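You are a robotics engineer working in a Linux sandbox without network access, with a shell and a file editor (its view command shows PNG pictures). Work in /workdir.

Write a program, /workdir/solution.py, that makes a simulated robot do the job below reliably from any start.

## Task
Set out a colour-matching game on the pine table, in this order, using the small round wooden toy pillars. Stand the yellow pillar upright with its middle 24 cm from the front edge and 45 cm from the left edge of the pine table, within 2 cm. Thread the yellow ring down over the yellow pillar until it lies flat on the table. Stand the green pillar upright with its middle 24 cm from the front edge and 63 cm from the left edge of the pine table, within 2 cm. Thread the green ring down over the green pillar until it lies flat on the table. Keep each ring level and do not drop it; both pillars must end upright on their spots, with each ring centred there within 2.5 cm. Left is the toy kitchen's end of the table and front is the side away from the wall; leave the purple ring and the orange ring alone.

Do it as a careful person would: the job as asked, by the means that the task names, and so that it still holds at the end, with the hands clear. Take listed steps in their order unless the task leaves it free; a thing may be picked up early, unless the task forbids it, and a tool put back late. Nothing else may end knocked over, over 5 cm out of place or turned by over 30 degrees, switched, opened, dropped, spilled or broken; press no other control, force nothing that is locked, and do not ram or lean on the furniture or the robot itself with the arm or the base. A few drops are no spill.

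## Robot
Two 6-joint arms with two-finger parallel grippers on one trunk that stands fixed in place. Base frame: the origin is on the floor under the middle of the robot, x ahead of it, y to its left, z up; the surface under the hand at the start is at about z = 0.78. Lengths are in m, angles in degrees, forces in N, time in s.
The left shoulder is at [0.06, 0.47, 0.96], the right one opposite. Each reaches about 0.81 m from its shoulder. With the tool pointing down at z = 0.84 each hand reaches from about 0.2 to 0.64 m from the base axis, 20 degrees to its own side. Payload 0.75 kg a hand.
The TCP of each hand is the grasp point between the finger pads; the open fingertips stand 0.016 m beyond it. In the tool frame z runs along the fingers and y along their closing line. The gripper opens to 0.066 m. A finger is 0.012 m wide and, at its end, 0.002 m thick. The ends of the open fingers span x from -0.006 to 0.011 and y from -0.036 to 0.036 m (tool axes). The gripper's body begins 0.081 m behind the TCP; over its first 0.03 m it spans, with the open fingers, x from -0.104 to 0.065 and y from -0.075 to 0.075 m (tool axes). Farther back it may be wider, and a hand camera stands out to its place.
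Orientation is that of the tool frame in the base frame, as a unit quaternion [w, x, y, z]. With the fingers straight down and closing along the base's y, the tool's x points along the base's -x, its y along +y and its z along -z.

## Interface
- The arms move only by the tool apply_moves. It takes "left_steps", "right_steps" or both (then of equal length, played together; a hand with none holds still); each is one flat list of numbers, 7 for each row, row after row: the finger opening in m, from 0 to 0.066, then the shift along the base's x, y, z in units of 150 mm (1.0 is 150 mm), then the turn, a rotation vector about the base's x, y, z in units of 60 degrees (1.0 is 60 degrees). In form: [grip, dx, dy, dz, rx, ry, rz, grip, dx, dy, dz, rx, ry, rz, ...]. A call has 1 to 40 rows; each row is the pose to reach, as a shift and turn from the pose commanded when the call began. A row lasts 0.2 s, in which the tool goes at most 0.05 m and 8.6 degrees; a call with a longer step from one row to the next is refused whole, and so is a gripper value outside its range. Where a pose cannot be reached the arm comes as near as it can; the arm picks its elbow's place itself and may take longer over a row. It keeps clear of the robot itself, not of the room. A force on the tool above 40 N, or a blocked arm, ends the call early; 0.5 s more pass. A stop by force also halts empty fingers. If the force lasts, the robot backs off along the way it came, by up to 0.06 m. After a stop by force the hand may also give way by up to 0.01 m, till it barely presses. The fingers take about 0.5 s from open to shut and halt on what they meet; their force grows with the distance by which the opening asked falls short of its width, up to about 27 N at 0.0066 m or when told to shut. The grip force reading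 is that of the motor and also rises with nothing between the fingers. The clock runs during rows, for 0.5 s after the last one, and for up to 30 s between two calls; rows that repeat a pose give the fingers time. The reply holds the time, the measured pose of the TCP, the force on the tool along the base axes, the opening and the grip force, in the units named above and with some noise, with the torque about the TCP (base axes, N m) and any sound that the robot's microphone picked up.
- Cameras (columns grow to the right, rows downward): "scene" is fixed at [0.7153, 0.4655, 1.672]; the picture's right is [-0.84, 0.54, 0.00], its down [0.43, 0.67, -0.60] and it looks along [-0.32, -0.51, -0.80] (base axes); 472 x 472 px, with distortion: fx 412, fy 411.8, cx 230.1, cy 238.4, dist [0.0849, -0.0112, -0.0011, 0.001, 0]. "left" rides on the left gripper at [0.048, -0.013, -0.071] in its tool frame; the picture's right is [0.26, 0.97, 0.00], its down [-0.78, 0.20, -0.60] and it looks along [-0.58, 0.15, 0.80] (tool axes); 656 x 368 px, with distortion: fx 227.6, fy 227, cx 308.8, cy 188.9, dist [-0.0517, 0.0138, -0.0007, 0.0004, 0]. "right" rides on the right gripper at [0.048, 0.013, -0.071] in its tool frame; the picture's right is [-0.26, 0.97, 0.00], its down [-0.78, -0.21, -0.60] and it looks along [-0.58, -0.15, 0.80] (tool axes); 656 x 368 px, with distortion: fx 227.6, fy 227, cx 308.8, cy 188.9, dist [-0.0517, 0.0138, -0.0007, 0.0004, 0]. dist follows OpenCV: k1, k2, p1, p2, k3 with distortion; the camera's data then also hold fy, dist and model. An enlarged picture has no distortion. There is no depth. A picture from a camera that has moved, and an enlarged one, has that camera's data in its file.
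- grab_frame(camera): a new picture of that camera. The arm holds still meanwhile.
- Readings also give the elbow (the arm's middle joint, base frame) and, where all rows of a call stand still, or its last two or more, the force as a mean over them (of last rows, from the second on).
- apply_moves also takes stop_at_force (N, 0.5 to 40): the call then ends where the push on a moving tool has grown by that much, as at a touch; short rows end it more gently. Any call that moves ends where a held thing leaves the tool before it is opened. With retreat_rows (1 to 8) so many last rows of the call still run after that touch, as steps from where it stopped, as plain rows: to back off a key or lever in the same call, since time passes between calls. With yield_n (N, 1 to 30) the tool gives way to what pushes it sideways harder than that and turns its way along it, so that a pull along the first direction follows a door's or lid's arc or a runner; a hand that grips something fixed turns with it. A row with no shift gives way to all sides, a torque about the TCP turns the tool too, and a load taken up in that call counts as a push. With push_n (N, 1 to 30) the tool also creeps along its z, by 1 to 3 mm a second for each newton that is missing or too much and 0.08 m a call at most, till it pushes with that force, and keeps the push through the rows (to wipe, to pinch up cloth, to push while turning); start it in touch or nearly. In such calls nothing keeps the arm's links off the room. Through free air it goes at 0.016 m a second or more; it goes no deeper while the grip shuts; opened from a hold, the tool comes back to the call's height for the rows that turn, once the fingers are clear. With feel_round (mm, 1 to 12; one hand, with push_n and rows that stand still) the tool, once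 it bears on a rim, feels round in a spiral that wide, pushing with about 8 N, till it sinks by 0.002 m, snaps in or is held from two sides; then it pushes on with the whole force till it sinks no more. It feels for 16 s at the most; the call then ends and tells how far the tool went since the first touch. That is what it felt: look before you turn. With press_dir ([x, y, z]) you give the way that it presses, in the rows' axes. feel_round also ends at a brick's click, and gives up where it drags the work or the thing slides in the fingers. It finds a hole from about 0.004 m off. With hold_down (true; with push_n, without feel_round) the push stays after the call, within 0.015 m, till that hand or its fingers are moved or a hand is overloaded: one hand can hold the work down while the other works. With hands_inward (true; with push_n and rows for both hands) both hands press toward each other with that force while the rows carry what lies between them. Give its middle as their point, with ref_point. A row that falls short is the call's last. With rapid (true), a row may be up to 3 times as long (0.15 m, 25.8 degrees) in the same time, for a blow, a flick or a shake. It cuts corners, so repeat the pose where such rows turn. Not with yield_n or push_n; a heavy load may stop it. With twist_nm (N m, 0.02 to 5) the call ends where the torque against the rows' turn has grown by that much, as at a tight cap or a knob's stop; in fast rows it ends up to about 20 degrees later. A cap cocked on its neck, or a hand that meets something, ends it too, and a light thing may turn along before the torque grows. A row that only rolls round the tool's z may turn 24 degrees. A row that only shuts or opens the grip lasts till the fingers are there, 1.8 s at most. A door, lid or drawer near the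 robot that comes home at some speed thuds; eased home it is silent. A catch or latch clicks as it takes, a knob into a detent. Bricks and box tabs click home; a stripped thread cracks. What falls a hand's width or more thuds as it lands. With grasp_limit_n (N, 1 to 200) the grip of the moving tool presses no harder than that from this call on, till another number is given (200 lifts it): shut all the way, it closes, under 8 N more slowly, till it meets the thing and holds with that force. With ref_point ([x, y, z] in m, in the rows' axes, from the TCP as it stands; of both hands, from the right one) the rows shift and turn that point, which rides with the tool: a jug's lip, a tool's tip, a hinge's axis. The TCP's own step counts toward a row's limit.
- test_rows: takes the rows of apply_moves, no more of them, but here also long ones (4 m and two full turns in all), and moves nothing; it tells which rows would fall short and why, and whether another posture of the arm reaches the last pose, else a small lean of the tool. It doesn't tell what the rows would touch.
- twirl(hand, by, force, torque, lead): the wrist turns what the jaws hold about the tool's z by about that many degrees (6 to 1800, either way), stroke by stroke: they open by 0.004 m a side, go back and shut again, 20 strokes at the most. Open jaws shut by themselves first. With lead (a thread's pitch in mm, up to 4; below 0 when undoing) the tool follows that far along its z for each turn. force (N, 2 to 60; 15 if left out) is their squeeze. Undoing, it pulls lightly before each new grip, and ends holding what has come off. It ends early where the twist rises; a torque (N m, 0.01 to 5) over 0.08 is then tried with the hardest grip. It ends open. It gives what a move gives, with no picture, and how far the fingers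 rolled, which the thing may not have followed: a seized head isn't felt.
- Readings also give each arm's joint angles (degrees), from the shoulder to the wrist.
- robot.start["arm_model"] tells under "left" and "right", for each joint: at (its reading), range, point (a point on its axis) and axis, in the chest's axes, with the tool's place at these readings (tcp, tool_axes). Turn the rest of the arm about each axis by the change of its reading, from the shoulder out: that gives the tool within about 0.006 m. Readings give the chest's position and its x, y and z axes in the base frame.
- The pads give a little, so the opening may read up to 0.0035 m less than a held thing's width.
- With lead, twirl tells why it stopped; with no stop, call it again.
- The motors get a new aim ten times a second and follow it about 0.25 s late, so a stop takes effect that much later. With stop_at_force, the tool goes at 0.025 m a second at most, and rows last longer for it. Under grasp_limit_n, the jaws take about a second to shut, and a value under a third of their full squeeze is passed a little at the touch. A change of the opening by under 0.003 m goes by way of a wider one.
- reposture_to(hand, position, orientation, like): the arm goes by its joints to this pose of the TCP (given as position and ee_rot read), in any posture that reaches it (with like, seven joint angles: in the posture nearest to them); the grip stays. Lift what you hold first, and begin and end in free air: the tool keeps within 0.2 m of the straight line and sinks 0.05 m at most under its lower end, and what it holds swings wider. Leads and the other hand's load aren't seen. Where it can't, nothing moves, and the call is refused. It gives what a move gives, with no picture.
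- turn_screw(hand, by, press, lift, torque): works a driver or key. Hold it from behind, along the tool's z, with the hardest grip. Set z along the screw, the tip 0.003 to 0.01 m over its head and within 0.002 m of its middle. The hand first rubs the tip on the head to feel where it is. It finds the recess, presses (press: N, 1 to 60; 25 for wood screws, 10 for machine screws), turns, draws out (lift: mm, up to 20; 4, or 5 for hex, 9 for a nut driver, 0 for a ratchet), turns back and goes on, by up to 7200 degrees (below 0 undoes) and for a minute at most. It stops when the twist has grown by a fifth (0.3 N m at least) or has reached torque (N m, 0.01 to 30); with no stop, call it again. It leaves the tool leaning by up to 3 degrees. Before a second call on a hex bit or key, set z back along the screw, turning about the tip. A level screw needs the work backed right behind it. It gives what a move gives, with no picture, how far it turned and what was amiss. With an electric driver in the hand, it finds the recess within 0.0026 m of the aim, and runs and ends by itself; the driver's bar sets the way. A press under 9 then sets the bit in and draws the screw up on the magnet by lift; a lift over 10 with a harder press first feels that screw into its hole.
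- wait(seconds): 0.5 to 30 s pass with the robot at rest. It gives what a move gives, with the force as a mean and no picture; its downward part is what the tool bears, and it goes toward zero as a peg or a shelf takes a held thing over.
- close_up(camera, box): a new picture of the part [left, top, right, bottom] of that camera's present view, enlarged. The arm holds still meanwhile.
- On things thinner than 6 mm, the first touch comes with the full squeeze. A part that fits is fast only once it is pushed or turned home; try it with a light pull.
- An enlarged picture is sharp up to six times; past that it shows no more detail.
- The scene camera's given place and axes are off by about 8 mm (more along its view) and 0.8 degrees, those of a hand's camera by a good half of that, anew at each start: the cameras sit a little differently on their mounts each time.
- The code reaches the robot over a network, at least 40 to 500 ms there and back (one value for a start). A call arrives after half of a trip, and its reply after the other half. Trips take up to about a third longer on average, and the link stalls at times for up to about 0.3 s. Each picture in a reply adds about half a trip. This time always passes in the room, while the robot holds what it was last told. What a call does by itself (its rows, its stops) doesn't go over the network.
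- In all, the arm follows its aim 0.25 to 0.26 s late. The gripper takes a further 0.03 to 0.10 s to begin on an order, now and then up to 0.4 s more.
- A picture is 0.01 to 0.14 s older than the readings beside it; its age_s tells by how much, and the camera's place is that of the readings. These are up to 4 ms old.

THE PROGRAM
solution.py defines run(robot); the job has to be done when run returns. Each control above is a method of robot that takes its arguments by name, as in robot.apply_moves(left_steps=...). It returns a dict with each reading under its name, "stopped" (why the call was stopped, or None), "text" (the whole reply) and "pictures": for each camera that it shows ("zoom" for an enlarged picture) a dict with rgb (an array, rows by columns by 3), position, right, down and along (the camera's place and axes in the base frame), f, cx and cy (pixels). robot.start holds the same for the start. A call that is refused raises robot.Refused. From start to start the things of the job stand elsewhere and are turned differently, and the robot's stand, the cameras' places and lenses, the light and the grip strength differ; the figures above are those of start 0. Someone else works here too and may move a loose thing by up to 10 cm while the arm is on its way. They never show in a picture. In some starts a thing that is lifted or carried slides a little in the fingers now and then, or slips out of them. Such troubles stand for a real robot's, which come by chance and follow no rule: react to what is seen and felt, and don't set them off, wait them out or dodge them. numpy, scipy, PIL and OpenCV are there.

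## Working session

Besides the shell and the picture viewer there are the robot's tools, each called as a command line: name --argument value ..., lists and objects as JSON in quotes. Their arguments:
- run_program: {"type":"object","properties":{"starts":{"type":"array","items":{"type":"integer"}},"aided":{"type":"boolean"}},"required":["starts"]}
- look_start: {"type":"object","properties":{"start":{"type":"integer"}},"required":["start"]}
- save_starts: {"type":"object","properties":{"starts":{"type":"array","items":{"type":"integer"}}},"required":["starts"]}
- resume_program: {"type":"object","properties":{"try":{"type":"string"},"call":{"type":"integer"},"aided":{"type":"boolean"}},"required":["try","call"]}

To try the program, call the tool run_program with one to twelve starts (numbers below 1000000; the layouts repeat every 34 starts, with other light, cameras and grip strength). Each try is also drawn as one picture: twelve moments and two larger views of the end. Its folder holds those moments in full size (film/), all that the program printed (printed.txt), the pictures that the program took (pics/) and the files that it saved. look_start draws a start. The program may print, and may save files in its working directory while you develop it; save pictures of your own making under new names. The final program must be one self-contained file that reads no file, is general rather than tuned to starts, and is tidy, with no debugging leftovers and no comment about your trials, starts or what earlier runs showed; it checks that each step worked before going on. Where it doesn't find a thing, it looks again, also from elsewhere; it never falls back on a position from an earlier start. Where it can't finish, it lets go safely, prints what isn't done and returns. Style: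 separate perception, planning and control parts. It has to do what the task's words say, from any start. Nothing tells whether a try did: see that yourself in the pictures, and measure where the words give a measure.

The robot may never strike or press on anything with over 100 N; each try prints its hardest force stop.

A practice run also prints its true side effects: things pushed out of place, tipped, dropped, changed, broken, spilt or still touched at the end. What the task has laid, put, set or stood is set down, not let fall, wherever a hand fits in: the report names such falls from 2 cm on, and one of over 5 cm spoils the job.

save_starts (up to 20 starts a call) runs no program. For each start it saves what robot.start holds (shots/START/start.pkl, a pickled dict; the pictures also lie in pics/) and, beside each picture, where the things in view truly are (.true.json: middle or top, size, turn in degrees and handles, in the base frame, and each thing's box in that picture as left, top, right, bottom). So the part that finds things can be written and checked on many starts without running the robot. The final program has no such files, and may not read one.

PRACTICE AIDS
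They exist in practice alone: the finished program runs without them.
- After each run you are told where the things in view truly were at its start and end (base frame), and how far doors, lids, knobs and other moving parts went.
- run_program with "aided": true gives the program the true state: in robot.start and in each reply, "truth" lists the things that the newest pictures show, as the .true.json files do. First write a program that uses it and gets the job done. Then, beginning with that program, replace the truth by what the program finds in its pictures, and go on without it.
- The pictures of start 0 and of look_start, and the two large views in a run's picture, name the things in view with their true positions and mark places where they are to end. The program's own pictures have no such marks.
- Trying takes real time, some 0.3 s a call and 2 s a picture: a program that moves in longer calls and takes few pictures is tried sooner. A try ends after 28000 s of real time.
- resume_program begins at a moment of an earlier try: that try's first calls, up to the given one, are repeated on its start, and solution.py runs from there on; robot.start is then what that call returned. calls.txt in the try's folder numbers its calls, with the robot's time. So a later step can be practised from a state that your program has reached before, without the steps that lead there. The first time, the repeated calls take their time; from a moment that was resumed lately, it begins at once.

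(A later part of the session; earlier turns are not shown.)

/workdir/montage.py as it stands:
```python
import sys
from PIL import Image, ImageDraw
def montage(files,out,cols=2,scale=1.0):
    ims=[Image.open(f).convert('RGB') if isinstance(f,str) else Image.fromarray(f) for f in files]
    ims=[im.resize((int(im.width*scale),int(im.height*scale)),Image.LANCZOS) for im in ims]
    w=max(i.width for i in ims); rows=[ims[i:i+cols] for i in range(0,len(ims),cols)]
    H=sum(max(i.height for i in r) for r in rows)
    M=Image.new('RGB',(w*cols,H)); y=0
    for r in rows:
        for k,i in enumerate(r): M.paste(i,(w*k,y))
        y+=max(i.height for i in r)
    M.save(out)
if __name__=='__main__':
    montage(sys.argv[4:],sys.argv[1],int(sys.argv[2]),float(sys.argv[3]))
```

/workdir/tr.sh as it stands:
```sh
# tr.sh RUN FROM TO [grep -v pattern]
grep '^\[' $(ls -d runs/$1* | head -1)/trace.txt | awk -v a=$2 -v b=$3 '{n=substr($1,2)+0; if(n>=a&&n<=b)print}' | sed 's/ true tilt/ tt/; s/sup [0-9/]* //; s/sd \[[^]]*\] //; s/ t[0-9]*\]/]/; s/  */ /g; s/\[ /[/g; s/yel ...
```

run_program --starts '[5,14,16,24,12,2]' --aided true

```text
start 5: the program ran to its end; ended at 204 s after 187 calls; force stops 0; side effects: none; picture: runs/032_start5/film.png
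truly, at the start (base frame, m): toy pillar middle [0.4, 0.019, 0.81], turned 68.0 degrees; pine table top [0.47, -0.295, 0.78], turned -90.0 degrees; stacking ring middle [0.277, 0.223, 0.793], turned -11.0 degrees; toy pillar middle [0.406, -0.046, 0.81], turned 145.0 degrees; stacking ring middle [0.48, -0.237, 0.793], turned 103.0 degrees; letter block X middle [0.486, -0.4, 0.799], turned -90.0 degrees; letter block V middle [0.556, -0.383, 0.799], turned -90.0 degrees; letter block W middle [0.386, -0.48, 0.799], turned -90.0 degrees; letter block Y middle [0.506, -0.48, 0.799], turned -90.0 degrees; board book middle [0.646, -0.35, 0.788], turned -90.0 degrees
truly, at the end (base frame, m): toy pillar middle [0.48, 0.065, 0.81], turned 83.0 degrees; pine table top [0.47, -0.295, 0.78], turned -90.0 degrees; stacking ring middle [0.48, 0.064, 0.793], turned 13.0 degrees; toy pillar middle [0.482, -0.114, 0.81], turned 147.0 degrees; stacking ring middle [0.483, -0.115, 0.793], turned 116.0 degrees; letter block W middle [0.386, -0.48, 0.799], turned -90.0 degrees; letter block X middle [0.486, -0.4, 0.799], turned -90.0 degrees; letter block Y middle [0.506, -0.48, 0.799], turned -90.0 degrees; letter block V middle [0.556, -0.383, 0.799], turned -90.0 degrees; board book middle [0.426, -0.61, 0.788], turned -84.0 degrees; wax crayon middle [0.6, -0.57, 0.786], turned -87.0 degrees; board book middle [0.646, -0.35, 0.788], turned -90.0 degrees; wax crayon middle [0.59, -0.6, 0.786], turned -92.0 degrees; wax crayon middle [0.58, -0.63, 0.786], turned -83.0 degrees; toy car middle [0.679, 0.41, 0.802], turned -60.0 degrees; wax crayon middle [0.57, -0.66, 0.786], turned -87.0 degrees
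dips [3, 6] calls 188 time 204.3 cpu 25

start 14: the program ran to its end; ended at 226 s after 221 calls; force stops 0; side effects: none; picture: runs/032_start14/film.png
truly, at the start (base frame, m): toy pillar middle [0.377, 0.039, 0.81], turned -5.0 degrees; pine table top [0.47, -0.295, 0.78], turned -90.0 degrees; stacking ring middle [0.353, 0.191, 0.793], turned -163.0 degrees; toy pillar middle [0.361, -0.027, 0.81], turned -50.0 degrees; stacking ring middle [0.352, -0.176, 0.793], turned 50.0 degrees; letter block X middle [0.474, -0.4, 0.799], turned -90.0 degrees; letter block V middle [0.544, -0.383, 0.799], turned -90.0 degrees; letter block W middle [0.374, -0.48, 0.799], turned -90.0 degrees; board book middle [0.634, -0.35, 0.788], turned -90.0 degrees; letter block Y middle [0.494, -0.48, 0.799], turned -90.0 degrees
truly, at the end (base frame, m): toy pillar middle [0.478, 0.066, 0.81], turned 9.0 degrees; pine table top [0.47, -0.295, 0.78], turned -90.0 degrees; stacking ring middle [0.479, 0.066, 0.793], turned -168.0 degrees; toy pillar middle [0.48, -0.118, 0.81], turned -66.0 degrees; stacking ring middle [0.481, -0.118, 0.793], turned 49.0 degrees; letter block W middle [0.374, -0.48, 0.799], turned -90.0 degrees; letter block X middle [0.474, -0.4, 0.799], turned -90.0 degrees; letter block Y middle [0.494, -0.48, 0.799], turned -90.0 degrees; letter block V middle [0.544, -0.383, 0.799], turned -90.0 degrees; board book middle [0.414, -0.61, 0.788], turned -84.0 degrees; board book middle [0.634, -0.35, 0.788], turned -90.0 degrees; wax crayon middle [0.6, -0.57, 0.786], turned -87.0 degrees; wax crayon middle [0.59, -0.6, 0.786], turned -92.0 degrees; wax crayon middle [0.58, -0.63, 0.786], turned -83.0 degrees; toy car middle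 [0.679, 0.41, 0.802], turned -60.0 degrees; wax crayon middle [0.57, -0.66, 0.786], turned -87.0 degrees
dips [22, 15] calls 222 time 225.6 cpu 31

start 16: the program ran to its end; ended at 264 s after 203 calls; force stops 1, the hardest at 40 N; side effects: none; picture: runs/032_start16/film.png
truly, at the start (base frame, m): toy pillar middle [0.355, 0.055, 0.81], turned -59.0 degrees; pine table top [0.47, -0.295, 0.78], turned -90.0 degrees; stacking ring middle [0.329, 0.156, 0.793], turned 26.0 degrees; toy pillar middle [0.361, -0.056, 0.81], turned 163.0 degrees; stacking ring middle [0.34, -0.299, 0.793], turned -16.0 degrees; letter block X middle [0.462, -0.4, 0.799], turned -90.0 degrees; letter block V middle [0.532, -0.383, 0.799], turned -90.0 degrees; letter block W middle [0.362, -0.48, 0.799], turned -90.0 degrees
truly, at the end (base frame, m): toy pillar middle [0.482, 0.065, 0.81], turned -45.0 degrees; pine table top [0.47, -0.295, 0.78], turned -90.0 degrees; stacking ring middle [0.482, 0.064, 0.793], turned 30.0 degrees; toy pillar middle [0.482, -0.108, 0.81], turned 156.0 degrees; stacking ring middle [0.482, -0.107, 0.793], turned -11.0 degrees; letter block W middle [0.362, -0.48, 0.799], turned -90.0 degrees; letter block X middle [0.462, -0.4, 0.799], turned -90.0 degrees; letter block Y middle [0.482, -0.48, 0.799], turned -90.0 degrees; letter block V middle [0.532, -0.383, 0.799], turned -90.0 degrees; board book middle [0.402, -0.61, 0.788], turned -84.0 degrees; board book middle [0.622, -0.35, 0.788], turned -90.0 degrees; wax crayon middle [0.6, -0.57, 0.786], turned -87.0 degrees; wax crayon middle [0.59, -0.6, 0.786], turned -92.0 degrees; wax crayon middle [0.58, -0.63, 0.786], turned -83.0 degrees; toy car middle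 [0.679, 0.41, 0.802], turned -60.0 degrees; wax crayon middle [0.57, -0.66, 0.786], turned -87.0 degrees
dips [5, 12] calls 203 time 264.2 cpu 26

start 24: the program ran to its end; ended at 158 s after 145 calls; force stops 0; side effects: none; picture: runs/032_start24/film.png
truly, at the start (base frame, m): toy pillar middle [0.388, 0.043, 0.81], turned -165.0 degrees; pine table top [0.47, -0.295, 0.78], turned -90.0 degrees; stacking ring middle [0.489, 0.214, 0.793], turned -130.0 degrees; toy pillar middle [0.385, -0.011, 0.81], turned -172.0 degrees; stacking ring middle [0.293, -0.166, 0.793], turned 157.0 degrees; letter block X middle [0.469, -0.4, 0.799], turned -90.0 degrees; letter block V middle [0.539, -0.383, 0.799], turned -90.0 degrees; toy car middle [0.679, 0.41, 0.802], turned -60.0 degrees; toy van middle [0.741, 0.291, 0.802], turned -110.0 degrees; letter block W middle [0.369, -0.48, 0.799], turned -90.0 degrees
truly, at the end (base frame, m): toy pillar middle [0.481, 0.063, 0.81], turned -151.0 degrees; pine table top [0.47, -0.295, 0.78], turned -90.0 degrees; stacking ring middle [0.482, 0.062, 0.793], turned -143.0 degrees; toy pillar middle [0.485, -0.113, 0.81], turned 169.0 degrees; stacking ring middle [0.486, -0.114, 0.793], turned 156.0 degrees; letter block W middle [0.369, -0.48, 0.799], turned -90.0 degrees; letter block X middle [0.469, -0.4, 0.799], turned -90.0 degrees; letter block Y middle [0.489, -0.48, 0.799], turned -90.0 degrees; letter block V middle [0.539, -0.383, 0.799], turned -90.0 degrees; board book middle [0.409, -0.61, 0.788], turned -84.0 degrees; board book middle [0.629, -0.35, 0.788], turned -90.0 degrees; wax crayon middle [0.6, -0.57, 0.786], turned -87.0 degrees; wax crayon middle [0.59, -0.6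, 0.786], turned -92.0 degrees; wax crayon middle [0.58, -0.63, 0.786], turned -83.0 degrees; toy car middle [0.679, 0.41, 0.802], turned -60.0 degrees; wax crayon middle [0.57, -0.66, 0.786], turned -87.0 degrees
dips [3, 4] calls 146 time 157.8 cpu 18

start 12: the program ran to its end; ended at 281 s after 258 calls; force stops 0; side effects: none; picture: runs/032_start12/film.png
truly, at the start (base frame, m): toy pillar middle [0.268, 0.12, 0.81], turned -90.0 degrees; pine table top [0.47, -0.245, 0.78], turned -90.0 degrees; stacking ring middle [0.341, 0.126, 0.793], turned -177.0 degrees; toy pillar middle [0.273, 0.031, 0.81], turned -104.0 degrees; stacking ring middle [0.369, -0.208, 0.793], turned 29.0 degrees; letter block X middle [0.368, -0.35, 0.799], turned -90.0 degrees; letter block V middle [0.437, -0.333, 0.799], turned -90.0 degrees; board book middle [0.528, -0.3, 0.788], turned -90.0 degrees; letter block W middle [0.268, -0.43, 0.799], turned -90.0 degrees; letter block Y middle [0.388, -0.43, 0.799], turned -90.0 degrees
truly, at the end (base frame, m): toy pillar middle [0.481, 0.114, 0.81], turned -122.0 degrees; pine table top [0.47, -0.245, 0.78], turned -90.0 degrees; stacking ring middle [0.481, 0.114, 0.793], turned -164.0 degrees; toy pillar middle [0.482, -0.064, 0.81], turned -117.0 degrees; stacking ring middle [0.483, -0.064, 0.793], turned 29.0 degrees; letter block W middle [0.268, -0.43, 0.799], turned -90.0 degrees; letter block X middle [0.368, -0.35, 0.799], turned -90.0 degrees; letter block Y middle [0.388, -0.43, 0.799], turned -90.0 degrees; letter block V middle [0.437, -0.333, 0.799], turned -90.0 degrees; board book middle [0.308, -0.56, 0.788], turned -84.0 degrees; board book middle [0.528, -0.3, 0.788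], turned -90.0 degrees; wax crayon middle [0.6, -0.52, 0.786], turned -87.0 degrees; wax crayon middle [0.59, -0.55, 0.786], turned -92.0 degrees; wax crayon middle [0.58, -0.58, 0.786], turned -83.0 degrees; wax crayon middle [0.57, -0.61, 0.786], turned -87.0 degrees; wax crayon middle [0.56, -0.64, 0.786], turned -87.0 degrees
dips [26, 16] calls 259 time 281.4 cpu 35

start 2: the program ran to its end; ended at 267 s after 219 calls; force stops 0; side effects: none; picture: runs/032_start2/film.png
truly, at the start (base frame, m): toy pillar middle [0.366, 0.15, 0.81], turned 67.0 degrees; pine table top [0.47, -0.195, 0.78], turned -90.0 degrees; stacking ring middle [0.426, 0.363, 0.793], turned -119.0 degrees; toy pillar middle [0.373, 0.053, 0.81], turned -119.0 degrees; stacking ring middle [0.472, -0.12, 0.793], turned 10.0 degrees; letter block X middle [0.485, -0.3, 0.799], turned -90.0 degrees; letter block V middle [0.555, -0.283, 0.799], turned -90.0 degrees; letter block W middle [0.385, -0.38, 0.799], turned -90.0 degrees; letter block Y middle [0.505, -0.38, 0.799], turned -90.0 degrees; board book middle [0.645, -0.25, 0.788], turned -90.0 degrees
truly, at the end (base frame, m): toy pillar middle [0.478, 0.162, 0.81], turned 113.0 degrees; pine table top [0.47, -0.195, 0.78], turned -90.0 degrees; stacking ring middle [0.479, 0.162, 0.793], turned -135.0 degrees; toy pillar middle [0.483, -0.012, 0.81], turned -132.0 degrees; stacking ring middle [0.483, -0.012, 0.793], turned 15.0 degrees; letter block W middle [0.385, -0.38, 0.799], turned -90.0 degrees; board book middle [0.425, -0.51, 0.788], turned -84.0 degrees; letter block Y middle [0.505, -0.38, 0.799], turned -90.0 degrees; letter block X middle [0.485, -0.3, 0.799], turned -90.0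 degrees; letter block V middle [0.555, -0.283, 0.799], turned -90.0 degrees; wax crayon middle [0.59, -0.5, 0.786], turned -92.0 degrees; wax crayon middle [0.6, -0.47, 0.786], turned -87.0 degrees; wax crayon middle [0.58, -0.53, 0.786], turned -83.0 degrees; wax crayon middle [0.57, -0.56, 0.786], turned -87.0 degrees; wax crayon middle [0.56, -0.59, 0.786], turned -87.0 degrees; board book middle [0.645, -0.25, 0.788], turned -90.0 degrees
dips [3, 16] calls 220 time 267.3 cpu 33
```

```bash
cd /workdir; cat > dips.py <<'EOF'
import sys,re,glob,os,numpy as np
COL=os.environ.get('COL','green')
for run in sys.argv[1:]:
    on=False; mv=None
    for l in open(glob.glob(f'/workdir/runs/{run}/trace.txt')[0]):
        if f'== start_onto {COL}' in l: on=True; print('--',run); continue
        elif '== release' in l: on=False
        if not on: continue
        n=l[1:].split()[0]
        V=[np.array(x.split(),float) for x in re.findall(r'\[([-\d. e]+)\]',l[l.index(']')+1:])] if l[0]=='[' else []
        f=lambda v,p=1:' '.join(f'{x:.{p}f}' for x in v)
        if '] move' in l: mv=V
        elif 'LOAD' in l and mv:
            bot=V[0][2]-13; tips=[mv[i]+mv[i+1] for i in range(0,len(mv),3)]
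            print(n,f'h{bot-780:.0f}','miss',f(V[2]) if len(V)>2 else '', 'ax',f(V[1],0),'tips',f([a[2]-bot for a in tips],0),'e',' /'.join(f(e,0 if len(tips)>1 else 1) for e in mv[1::3]),'' if 'False' not in l else 'UNSEEN')
        elif 'SETB' in l or '==' in l: print(l[:70].strip())
EOF
grep -h 'SETBACK' runs/032*/trace.txt | cut -c1-150; COL=yellow python3 dips.py 032_start14 032_start12;  python3 dips.py 032_start{14,16,12,2}
```

```text
[178 t232] SETBACK a move was cut short (stopped in row 5 (left hand): the force on the tool passed its limit at 40 N (the readings are from after the
-- 032_start14
50 h75 miss  ax -0 -0 tips 6 e -0.0 -0.2 0.7 
52 h71 miss -1.6 1.3 11.0 ax 0 -0 tips 6 e 0.3 0.5 -0.4 
54 h63 miss -0.7 0.3 3.0 ax 0 -0 tips 6 e 0.1 0.1 -0.6 
56 h58 miss 1.0 -0.6 -2.2 ax -1 0 tips 6 e 1.8 -0.3 1.6 
58 h58 miss 1.4 -0.9 -2.3 ax -1 0 tips 6 e 2.2 -0.9 3.7 UNSEEN
60 h66 miss 0.9 -0.1 5.9 ax -0 0 tips 6 e 1.2 -0.3 1.5 
62 h58 miss 0.2 -0.4 -1.9 ax -0 0 tips 6 e 1.0 -0.9 1.8 
64 h58 miss 0.4 -0.8 -1.7 ax -0 0 tips 6 e 1.2 -0.9 3.8 UNSEEN
66 h65 miss -0.5 0.3 5.3 ax -0 0 tips 6 e 0.1 0.2 1.1 
68 h58 miss -0.3 -0.1 -1.9 ax -0 0 tips 6 e 0.5 -0.4 1.8 
70 h57 miss 0.6 -0.7 -2.7 ax -0 0 tips 6 e 1.3 -1.0 3.7 
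72 h65 miss 0.3 -0.2 4.8 ax -0 0 tips 5 e 0.7 -0.2 -0.1 
74 h58 miss -0.1 -0.1 -2.1 ax -0 0 tips 6 e 0.9 -0.3 1.3 
76 h58 miss -0.0 -0.3 -2.1 ax -0 0 tips 6 e 0.8 -0.8 3.9 
78 h65 miss -0.5 0.0 4.9 ax 0 -0 tips 6 e 0.2 -0.2 0.7 
80 h58 miss -0.1 -0.1 -2.2 ax -0 -0 tips 6 e 1.1 -0.0 1.6 
82 h57 miss 0.6 -0.5 -2.8 ax -0 0 tips 6 e 1.6 -0.5 4.0 
84 h64 miss -0.7 -0.0 4.4 ax 0 -0 tips 5 e -0.5 -0.3 -0.1 
86 h58 miss -0.9 0.1 -2.2 ax -0 0 tips 6 e 0.1 -0.1 1.2 
88 h57 miss 0.6 -0.7 -2.7 ax -0 0 tips 6 e 2.1 -1.0 3.8 
90 h65 miss -0.2 0.6 4.8 ax -0 -0 tips 5 e 0.1 0.9 0.1 
92 h57 miss 0.0 0.1 -2.7 ax 0 0 tips 6 e 0.9 0.1 1.0 
94 h57 miss 0.6 -0.5 -3.3 ax -0 0 tips 6 e 1.5 -0.8 3.5 
[94 t98] == lower
96 h39 miss  ax -4 4 tips 5 e -0.3 1.0 -0.3 
98 h21 miss  ax -0 -0 tips 7 e 0.5 0.1 -0.6 
100 h4 miss  ax 0 -0 tips 7 e -0.3 0.5 -1.1 
-- 032_start12
54 h74 miss  ax -0 0 tips 4 e 1.2 -0.6 -0.9 
56 h72 miss -1.4 -1.1 12.1 ax -0 0 tips 4 e -0.1 -1.0 -0.4 
58 h64 miss 0.2 0.4 4.1 ax 0 0 tips 4 e 0.4 0.6 -0.0 
60 h58 miss 0.9 -0.0 -1.7 ax -0 1 tips 5 e 1.2 -0.6 2.3 
62 h58 miss 1.6 -0.4 -2.5 ax -0 1 tips 4 e 1.4 -0.7 3.4 
64 h67 miss 0.9 -1.5 7.4 ax -0 0 tips 3 e 0.7 -1.4 2.5 
66 h65 miss -0.2 -0.8 4.8 ax -0 0 tips 4 e -0.1 -0.8 0.4 
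68 h58 miss -1.0 -1.7 -1.6 ax 0 -0 tips 4 e -0.7 -1.8 1.9 
70 h63 miss -2.7 -0.1 3.1 ax 1 -0 tips 4 e -2.9 0.2 -1.5 
72 h67 miss 0.3 -1.8 6.8 ax -0 0 tips 4 e 0.3 -2.0 2.5 
74 h63 miss -0.8 -0.8 3.2 ax -0 0 tips 4 e -0.7 -0.9 -0.6 
76 h58 miss 0.1 -0.5 -1.7 ax -0 0 tips 4 e 0.7 -0.5 1.9 
78 h58 miss 1.4 -0.8 -2.5 ax -0 0 tips 5 e 2.4 -0.9 3.8 
80 h67 miss 1.7 0.2 7.0 ax -0 0 tips 3 e 0.9 -0.1 2.1 
82 h62 miss -0.9 0.7 2.4 ax 0 0 tips 4 e -0.7 1.0 -1.7 
84 h57 miss 1.1 -0.3 -2.8 ax -1 1 tips 5 e 1.3 -0.7 1.3 
86 h57 miss 1.1 -1.3 -2.9 ax -1 1 tips 4 e 0.7 -1.1 3.7 UNSEEN
88 h63 miss 1.0 1.2 3.2 ax -0 0 tips 4 e 0.9 1.6 -1.5 
90 h64 miss 1.0 1.1 3.8 ax -0 0 tips 4 e 1.3 1.2 -0.6 
92 h64 miss 0.6 0.1 4.2 ax -0 0 tips 4 e 0.9 -0.0 -0.3 
94 h58 miss -0.1 0.2 -2.0 ax -0 0 tips 4 e 0.2 -0.3 1.1 
96 h57 miss 1.1 -0.5 -2.8 ax -0 1 tips 5 e 1.4 -1.0 3.5 
98 h71 miss 0.1 -2.0 10.7 ax -1 0 tips 4 e -0.3 -2.0 5.8 
100 h68 miss -0.1 -1.5 7.7 ax -0 0 tips 4 e 0.2 -1.6 3.5 
102 h66 miss -0.1 -0.8 6.1 ax -0 0 tips 4 e 0.1 -1.1 1.9 
104 h57 miss -0.4 0.5 -2.7 ax -0 0 tips 5 e 0.2 0.4 1.3 
106 h57 miss 0.4 0.1 -3.3 ax -1 0 tips 5 e 0.7 -0.3 3.9 
[106 t115] == lower
108 h36 miss  ax -1 0 tips 5 e -1.2 0.9 -3.2 
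110 h16 miss  ax -0 0 tips 4 e 1.5 -0.9 -1.6 
112 h4 miss  ax 0 -0 tips 4 e -0.7 1.0 -1.2 
-- 032_start14
143 h78 miss  ax 3 -7 tips 18 8 e 1 -2 8 /1 -0 -1 
146 h74 miss 1.3 -0.7 13.8 ax 0 1 tips 13 12 e 1 0 1 /0 0 1 
149 h63 miss 1.4 -1.1 3.3 ax -2 4 tips 12 14 e 2 0 -3 /0 1 2 
152 h64 miss 0.5 0.8 4.1 ax 0 -0 tips 14 12 e 1 0 -0 /0 1 1 
155 h60 miss 0.7 -0.7 0.2 ax 0 -2 tips 15 11 e 2 -1 4 /1 -0 2 
158 h65 miss 1.1 -1.3 5.4 ax -1 3 tips 12 14 e 1 -0 -1 /1 1 4 
161 h63 miss 1.0 -0.1 2.9 ax -1 4 tips 11 15 e 1 1 -4 /0 1 2 
164 h65 miss 0.2 0.3 5.3 ax 0 -0 tips 14 12 e 1 -0 1 /-0 1 2 
167 h60 miss 0.2 -0.1 -0.5 ax 1 -4 tips 16 10 e 2 -2 5 /0 0 1 
170 h63 miss -0.1 -0.8 3.1 ax 0 -0 tips 14 12 e 0 -1 -0 /-0 0 -1 
173 h59 miss 0.4 -0.3 -0.5 ax 1 -3 tips 15 11 e 2 -1 5 /0 -0 1 
176 h65 miss -0.1 -0.3 5.1 ax 1 -3 tips 15 11 e 1 -1 3 /-0 0 -1 
179 h60 miss 0.8 -1.7 0.1 ax 1 -1 tips 14 12 e 2 -2 4 /1 -1 3 
182 h65 miss 0.3 -1.2 4.9 ax 0 -1 tips 14 12 e 1 -2 1 /0 -1 0 
185 h63 miss 0.0 0.4 3.4 ax -1 2 tips 12 14 e -0 1 -2 /-0 2 1 
188 h56 miss 0.4 -0.5 -4.0 ax -1 1 tips 13 14 e 1 -0 -2 /-0 0 1 
[188 t191] == lower
191 h38 miss  ax 0 -0 tips 14 13 e 1 -1 1 /-0 -0 1 
194 h21 miss  ax 0 -0 tips 13 12 e 1 -1 0 /-0 -0 0 
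197 h4 miss  ax -0 1 tips 13 13 e -1 -0 -1 /-1 0 -0 
-- 032_start16
131 h75 miss  ax -1 3 tips 10 13 e 2 -1 1 /2 -0 3 
134 h73 miss 0.9 0.9 13.0 ax -0 2 tips 12 12 e 1 0 1 /0 1 2 
137 h63 miss 1.4 -1.1 3.1 ax 0 1 tips 12 12 e 2 -1 -1 /2 -1 0 
140 h66 miss 0.4 0.3 6.1 ax 1 -5 tips 15 8 e 1 -1 6 /1 -1 -1 
143 h64 miss 0.9 -0.6 4.3 ax -0 2 tips 12 12 e 0 -0 -0 /1 0 0 
146 h60 miss 1.0 -0.7 -0.1 ax 0 -2 tips 9 10 e 1 -1 -0 /1 -1 3 
149 h66 miss 1.1 -0.3 5.7 ax -0 3 tips 6 12 e 0 -0 0 /1 1 3 
152 h64 miss 1.3 -1.0 4.5 ax -1 1 tips 8 12 e 2 -1 1 /1 -0 2 
155 h66 miss 0.8 0.2 5.6 ax 1 -4 tips 12 9 e 1 -1 5 /1 -0 -0 
158 h61 miss -0.0 -1.3 1.3 ax -1 5 tips 8 14 e 0 -0 -3 /0 -0 -1 
161 h64 miss 1.1 -0.4 3.6 ax -1 4 tips 7 12 e 1 -0 -3 /1 0 1 
164 h64 miss 0.9 -0.3 3.8 ax -1 3 tips 7 13 e -0 -0 -2 /1 1 2 
167 h57 miss -0.5 -0.1 -3.2 ax 1 -2 tips 11 10 e -0 -1 2 /0 -0 -0 
[167 t218] == lower
170 h39 miss  ax 0 1 tips 10 12 e -0 -1 1 /-0 -0 0 
173 h20 miss  ax -1 2 tips 10 13 e -1 -1 -2 /-0 -1 1 
176 h5 miss  ax 0 -1 tips 13 10 e -1 -1 2 /-0 -1 -0 
[178 t232] SETBACK a move was cut short (stopped in row 5 (left hand):
-- 032_start12
177 h75 miss  ax 1 -3 tips 14 10 e 0 -1 3 /1 -0 -1 
180 h72 miss -0.1 -0.8 12.3 ax 0 1 tips 13 13 e 0 -1 0 /-1 0 1 
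183 h63 miss 0.2 -0.9 2.9 ax -0 1 tips 12 13 e 1 -1 -2 /0 -0 -0 
186 h60 miss 0.5 -0.3 -0.5 ax 2 -3 tips 15 11 e 2 -1 5 /2 0 2 
189 h67 miss 0.6 -1.4 7.2 ax -0 1 tips 12 12 e 0 -2 2 /1 -0 4 
192 h65 miss -0.1 -1.7 5.2 ax -2 6 tips 9 16 e -1 -0 -3 /0 1 5 
195 h62 miss -0.9 -0.0 2.0 ax 2 -3 tips 14 10 e 1 -2 -1 /-0 -1 -4 
198 h65 miss -0.7 -0.5 5.1 ax 1 -2 tips 13 10 e 0 -1 2 /0 0 -0 
201 h60 miss 2.0 -0.1 -0.2 ax 1 -2 tips 14 10 e 2 -1 5 /3 1 2 
204 h65 miss 0.0 0.5 5.3 ax 2 -4 tips 14 9 e 1 -0 3 /1 0 -1 
207 h66 miss 1.1 -1.0 5.9 ax 2 -3 tips 14 9 e 2 -2 5 /2 -0 -0 
210 h64 miss 1.8 -1.5 4.0 ax -1 2 tips 10 13 e 1 -1 -1 /2 0 2 
213 h64 miss 0.1 -1.1 4.2 ax 0 0 tips 11 12 e 0 -1 -1 /1 -0 1 
216 h57 miss -0.3 0.5 -2.8 ax 1 -8 tips 15 7 e 1 -2 3 /0 -0 -3 
219 h64 miss 0.4 -1.3 3.7 ax -1 2 tips 10 14 e 0 -1 -0 /0 1 2 
222 h63 miss -0.3 -0.6 3.3 ax 0 2 tips 10 14 e 0 -0 -2 /-0 0 1 
225 h56 miss -0.6 0.0 -4.3 ax 1 -1 tips 12 12 e 0 -0 -0 /-0 1 -1 
[225 t245] == lower
228 h37 miss  ax 2 -3 tips 13 10 e 0 -1 1 /-0 -0 -2 
231 h18 miss  ax -0 1 tips 10 14 e -1 -1 -1 /-0 0 1 
234 h6 miss  ax 0 1 tips 11 12 e 1 -1 0 /2 0 1 
-- 032_start2
134 h76 miss  ax 0 -0 tips 12 12 e 1 -0 3 /0 -0 1 
137 h73 miss 2.1 -1.9 12.8 ax -0 4 tips 10 14 e 1 0 -1 /2 -0 2 
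140 h65 miss 2.1 -1.0 4.7 ax -0 1 tips 11 12 e 2 -1 0 /2 -1 2 
143 h64 miss 0.0 -0.0 4.0 ax 1 0 tips 11 12 e -0 -0 -0 /1 0 0 
146 h60 miss 1.9 0.3 -0.4 ax 0 0 tips 11 12 e 2 -0 3 /3 1 3 
149 h62 miss -0.5 0.4 1.9 ax 1 -2 tips 12 11 e -1 -0 -1 /0 -0 -3 
152 h60 miss 1.9 -0.0 -0.4 ax 0 2 tips 10 12 e 2 -0 2 /3 1 3 
155 h66 miss 1.2 0.2 5.8 ax 0 -2 tips 12 11 e 1 -1 3 /2 -1 1 
158 h65 miss 1.3 -0.8 4.6 ax -0 -0 tips 11 11 e 1 -1 1 /2 -1 -0 
161 h64 miss 0.7 -1.4 3.5 ax 0 2 tips 10 12 e 0 -1 -1 /1 -1 -0 
164 h60 miss 0.7 -0.7 -0.1 ax -0 1 tips 7 12 e 1 -1 -1 /2 0 4 
167 h65 miss 0.3 -0.2 5.4 ax 0 6 tips 3 14 e -0 0 -2 /1 1 5 
170 h63 miss 0.5 0.3 3.4 ax -0 -1 tips 8 11 e 0 -1 0 /1 0 -1 
173 h60 miss 1.3 -0.9 -0.5 ax 0 -1 tips 7 10 e 1 -2 3 /2 -1 2 
176 h65 miss 0.3 -1.2 5.3 ax 0 6 tips 4 14 e 0 -0 -2 /1 0 4 
179 h65 miss -0.7 0.2 4.6 ax -0 -0 tips 7 10 e -1 -0 0 /0 -0 1 
182 h57 miss 1.0 -0.1 -3.0 ax -0 2 tips 6 11 e 0 -0 0 /2 0 1 
[182 t224] == lower
185 h39 miss  ax 0 1 tips 6 12 e -1 0 -0 /0 0 1 
188 h20 miss  ax 0 -1 tips 8 11 e -1 -2 0 /0 -1 -1 
191 h6 miss  ax 0 -2 tips 8 10 e 0 -1 2 /2 -0 -0 
```

```bash
cd /workdir; cat bias.py; python3 bias.py 032_start{5,14,16,24,12,2}
```

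```text
import sys,re,glob,pickle,numpy as np
np.set_printoptions(precision=1,suppress=True,floatmode='fixed')
for run in sys.argv[1:]:
    d=glob.glob(f'/workdir/runs/{run}')[0]; log,fits=pickle.load(open(d+'/log.pkl','rb'))
    for part in open(d+'/trace.txt').read().split('== start_onto ')[1:]:
        col=part.split()[0]; E=[]; per={}
        for l in part.split('== lower')[0].split('== let_go')[0].split('\n'):
            if ' miss ' not in l or 'False' in l: continue
            n=int(l[1:].split()[0]); V=[np.array(x.split(),float) for x in re.findall(r'\[([-\d. e]+)\]',l[l.index(']')+1:])]
            if not 3<V[2][2]<12: continue
            T=log[n][2].get('truth') or []
            g=lambda name:[np.array(t['centre'])*1000 for t in T if t['name']==name and np.linalg.norm(np.array(t['centre'][:2])*1000-V[0][:2])<25]
            r,p=g('stacking ring'),g('toy pillar')
            if not r: continue
            if not p:
                p=[np.array(t['centre'])*1000 for k in range(n,0,-1) for t in log[k][2].get('truth') or [] if t['name']=='toy pillar' and np.linalg.norm(np.array(t['centre'][:2])*1000-V[0][:2])<25][:1]
            t=(r[0]-p[0]); mid=V[2]+np.r_[13*np.radians(V[1]),0]
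            E.append(mid-t+[0,0,43])
            for k,call in enumerate((n-1,n) if col=='green' else (n,)):
                F={f[2].split()[1]:f[7] for f in fits if f[0]==call}
                if F.get('ring') and F.get('pillar'): per.setdefault(k,[]).append((F['ring'][0]-F['pillar'][0])*1000-t)
        if E: print(run,col,len(E),'bias',np.mean(E,0),'sd',np.std(E,0),'cams',*[np.mean(v,0) for v in per.values()])
032_start5 yellow 2 bias [ 0.3 -0.1 -1.1] sd [0.1 0.4 0.1] cams [ 0.4 -0.2 -1.5]
032_start5 green 3 bias [0.6 0.3 0.1] sd [0.3 0.2 0.2] cams [ 1.5 -0.6 -0.7] [ 0.6 -1.6  2.3]
032_start14 yellow 7 bias [ 1.2 -1.2 -1.7] sd [0.3 0.4 0.6] cams [ 1.2 -1.0 -1.5]
032_start14 green 8 bias [0.5 0.5 0.3] sd [0.5 0.5 0.2] cams [0.7 0.4 0.2] [ 0.9 -2.0  3.8]
032_start16 yellow 3 bias [-0.0 -0.9 -0.6] sd [0.4 0.2 0.4] cams [ 0.8 -1.6 -2.5]
032_start16 green 8 bias [ 0.3  0.4 -0.0] sd [0.3 0.2 0.3] cams [ 0.8 -0.1 -0.7] [ 0.1  0.7 -0.2]
032_start24 yellow 2 bias [-0.5  0.5 -0.3] sd [0.4 0.4 0.3] cams [ 0.0  0.2 -1.3]
032_start24 green 2 bias [-0.1 -0.4 -0.1] sd [0.4 0.0 0.1] cams [ 0.1 -0.7 -0.3] [-0.5  1.3 -2.3]
032_start12 yellow 13 bias [ 1.1 -0.1 -1.5] sd [0.7 0.4 0.5] cams [ 1.2 -0.1 -1.6]
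032_start12 green 9 bias [ 0.7 -0.2  0.1] sd [0.3 0.3 0.2] cams [ 1.7 -1.4 -1.2] [ 0.5  1.1 -0.9]
032_start2 yellow 1 bias [ 0.6 -0.7 -0.2] sd [0.0 0.0 0.0] cams [ 0.7 -0.7 -0.3]
032_start2 green 9 bias [0.2 0.0 0.1] sd [0.4 0.3 0.4] cams [0.0 1.8 1.9] [ 0.4  2.5 -2.1]
```

```bash
cd /workdir; cat ov.py | head -30; python3 ov.py 032_start14 3 0.8 50 54 56 58 148 149; sh tr.sh 032_start14 36 56; sh tr.sh 032_start16 174 186
```

```text
"""overlay fits on logged pictures: ov.py run cols scale call..."""
import sys,pickle,numpy as np,cv2,dbg,glob
from montage import montage
C=dbg.load()
TOYS={t.name:t for t in [C.Toy('yellow','ring',.0348,.026),C.Toy('green','ring',.0487,.026),C.Toy('yellow','pillar',.0149,.06),C.Toy('green','pillar',.0149,.06)]}
def mk(covers): return [(TOYS[o],C.Place(*p)) if isinstance(o,str) else (C.Fingers(o),C.Pose(*p)) for o,p in covers]
def get(run): return pickle.load(open((glob.glob(f'/workdir/runs/{run}/log.pkl')+glob.glob(f'/workdir/runs/{run}*/log.pkl'))[0],'rb'))
def over(log,fits,i,mark=True):
    pic=list(log[i][2]['pictures'].values())[0]; im=pic['rgb'].copy()
    for n,pose,name,guesses,span,covers,loose,r in fits:
        if n!=i or not mark: continue
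        v=C.View(pic,C.Pose(*pose)); 
        if r is None and span>.05: continue
        pl=C.Place(*(r[:2] if r else guesses[0])); P=TOYS[name].edges(pl,v.pose.p)[0]
        for o,p in mk(covers): P=P[~o.hides(p,P,v.pose.p,0.0015)]
        for q in v.project(P): cv2.circle(im,tuple(int(round(x)) for x in q),1,(255,0,255) if r else (0,0,255),-1)
    cv2.putText(im,str(i),(3,14),0,0.5,(255,255,255),1); return im
if __name__=='__main__':
    log,fits=get(sys.argv[1]); montage([over(log,fits,int(i.rstrip('r')),i[-1]!='r') for i in sys.argv[4:]],'view/m.png',int(sys.argv[2]),float(sys.argv[3]))
[36] see ypillar [479. 65. 811.4] ax [-0.4 0.2] hue 1.00 sh 0.95 d [-1.9 1.1 1.4] err [-1. 0. 1.] tt 0
[36] == take yring
[37] move l [327.9 214.9 870. ] e [0.8 -0.8 0. ] r 0.4 w 65.9 F [10 -10 -2] | r [300. -399.4 1000. ] e [-0.1 -0. 0.2] r 0.3 w 65.9 F [-11 -1 -8]
[38] see yring [352.1 190.3 791.8] ax [1.2 -0.5] hue 1.00 sh 0.77 d [-1.1 0.6 -1.2] err [-1. -1. -1.] tt 0
[38] see gring [352.8 -168.8 793.7] ax [0.5 -0.8] hue 0.60 sh 0.43 d [1.7 7.8 0.7] err [1. 7. 1.] tt 0
[38] see ypillar [478.3 63.3 810.5] ax [-1.5 1. ] hue 0.86 sh 0.68 d [-0.2 -1.5 0.5] err [-2. -2. 0.] tt 0
[39] move l [331.4 210.2 821. ] e [-1.1 0.9 -1. ] r 0.3 w 65.9 F [1 -2 6]
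[40] see yring [352.7 189.8 793.7] ax [0.5 -0.3] hue 0.97 sh 0.92 d [0.2 0.5 0.7] err [-0. -1. 1.] tt 0
[41] move l [334.9 207.1 786. ] e [-0.4 0.2 0.4] r 0.1 w 65.9 F [-7 7 3]
[42] see yring [352.7 189.5 793.6] ax [0.4 -0.2] hue 0.79 sh 0.85 d [-0.2 0.3 0.6] err [-0. -2. 1.] tt 0
[43] move l [344.3 196.8 785.9] e [0.4 0.5 -0.1] r 0.1 w 65.9 F [-8 9 2]
[44] fingers left 0.0638 6.0
[45] fingers left 0.0633 31.2
[46] move l [344.8 196. 797.9] e [-0.6 0.8 -2.1] r 0.2 w 63.3 F [0 2 -10]
[47] see yring [353.6 185.4 803. ] ax [0.3 -0.1] hue 0.91 sh 0.89 d [1.3 -4.3 0.1] err [1. -2. 0.] tt 0
[47] LOAD yring [353.6 185.4 803. ] ax [0.3 -0.1]
[47] == carry
[48] move l [414.9 128.2 797.7] e [-0.1 0.2 0.1] r 0.1 w 63.3 F [-11 12 0]
[48] == start_onto ypillar
[49] move l [414.8 128.4 859.7] e [-0. -0.2 0.7] r 0.3 w 63.3 F [0 0 -8]
[50] see yring [423.7 116.8 867.6] ax [-0.1 -0. ] hue 0.82 sh 0.88 d [0. -0. -0.] err [1. -2. -0.] tt 0
[50] LOAD yring [423.7 116.8 867.6] ax [-0.1 -0. ]
[51] move l [469.2 74.3 857.7] e [0.3 0.5 -0.4] r 0.2 w 63.3 F [-17 16 -2]
[52] see yring [478.7 63.7 864.4] ax [0. -0.1] hue 0.86 sh 0.85 d [0. -0. -0.1] err [2. -3. -1.] tt 0
[52] see ypillar [480. 62.7 811.4] ax [-0.8 0.4] hue 1.00 sh 1.00 d [1.1 -0.2 1.4] err [-0. -2. 1.] tt 0
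[52] LOAD yring [477.5 64. 864. ] ax [0.3 -0.2] miss [-1.6 1.3 11. ] seen True
[53] move l [469.2 74.2 849.8] e [0.1 0.1 -0.6] r 0.2 w 63.3 F [-1 -1 3]
[54] see yring [478.5 63. 856.3] ax [0.1 -0. ] hue 0.85 sh 0.91 d [0. -0. 0.] err [1. -3. -1.] tt 0
[54] see ypillar [479.2 62.7 810.1] ax [0.2 0. ] hue 0.80 sh 1.00 d [0.2 -0.1 0.1] err [-1. -2. 0.] tt 0
[54] LOAD yring [478.4 63. 856. ] ax [0.1 -0.1] miss [-0.7 0.3 3. ] seen True
[55] move l [469.2 74.2 842.3] e [1.8 -0.3 1.6] r 0.5 w 63.3 F [5 -5 7]
[56] see yring [480.1 62.5 851.7] ax [-0.5 0.5] hue 0.81 sh 0.84 d [0. -0. 0.] err [0. -2. -0.] tt 1
[56] see ypillar [479.6 62.8 810.7] ax [1.5 -0. ] hue 0.60 sh 0.96 d [0.6 0.1 0.7] err [-1. -2. 1.] tt 1
[56] LOAD yring [479.6 62.4 850.8] ax [-0.6 0.3] miss [1. -0.6 -2.2] seen True
[174] move l [464.9 -72.5 795.8] e [-0.7 -1.1 2.1] r 0.4 w 66.0 F [2 -3 5] | r [493. -143.1 795.7] e [-0.2 -0.6 -0.4] r 0.2 w 66.0 F [9 -6 5]
[175] see gring [483.7 -108.4 798.1] ax [0.1 -1.5] hue 0.86 sh 0.74 d [-0.5 0.5 -0.3] err [3. 4. 0.] tt 2
[176] see gring [483.6 -109.3 798. ] ax [-0.1 -1.3] hue 0.86 sh 0.70 d [0.1 -0.6 0.1] err [4. 3. 0.] tt 2
[176] LOAD gring [483.6 -108.9 798.3] ax [0. -1.4]
[178] SETBACK a move was cut short (stopped in row 5 (left hand): the force on the tool passed its limit at 40 N (the readings are from after the stop); the commanded pose is now the measure
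[179] move l [466.7 -76. 793.4] e [0.3 -0.2 0.7] r 0.1 w 66.0 F [-10 16 -3] | r [494.9 -144.6 791.4] e [0.4 -0.7 0.5] r 0.2 w 66.0 F [16 1 -6]
[180] move l [465.1 -73.5 787.9] e [1.1 2.2 -0.1] r 0.2 w 66.0 F [2 0 4] | r [493.4 -142.7 788. ] e [1.5 3.2 6.9] r 1.0 w 66.0 F [-10 -11 1]
[180] == release
[180] put gring
[181] move l [466.2 -71.3 787.8] e [0.1 1.7 -0.6] r 0.4 w 66.0 F [2 -3 -1] | r [494.9 -139.5 794.9] e [0. 0.5 0.1] r 0.2 w 65.8 F [-1 -1 -7]
[182] move l [456.8 -52.6 820.4] e [-1.8 1.8 0.5] r 0.3 w 66.0 F [18 -24 -4] | r [499.4 -156.3 825. ] e [1.5 2.4 8.8] r 1.5 w 65.7 F [5 3 -8]
[183] move l [440.7 -25.9 870. ] e [1.1 1.4 -0.3] r 0.4 w 66.0 F [14 -20 -4] | r [505.8 -174.8 870. ] e [1.9 1.3 7.7] r 1.2 w 65.7 F [-2 0 -8]
[184] see gring [484.3 -103.2 793.8] ax [0.4 -0.2] hue 0.85 sh 0.62 d [-1.3 1.9 0.8] err [2. 4. 1.] tt 0
[185] see gring [484.6 -103.4 794.3] ax [0.2 0.2] hue 0.85 sh 0.77 d [-0.2 -0.1 1.3] err [3. 4. 1.] tt 0
[186] see gpillar [485.1 -104.5 810. ] ax [1.4 -0.5] hue 0.77 sh 0.78 d [0.6 3.7 -0. ] err [3. 3. -0.] tt 0
```

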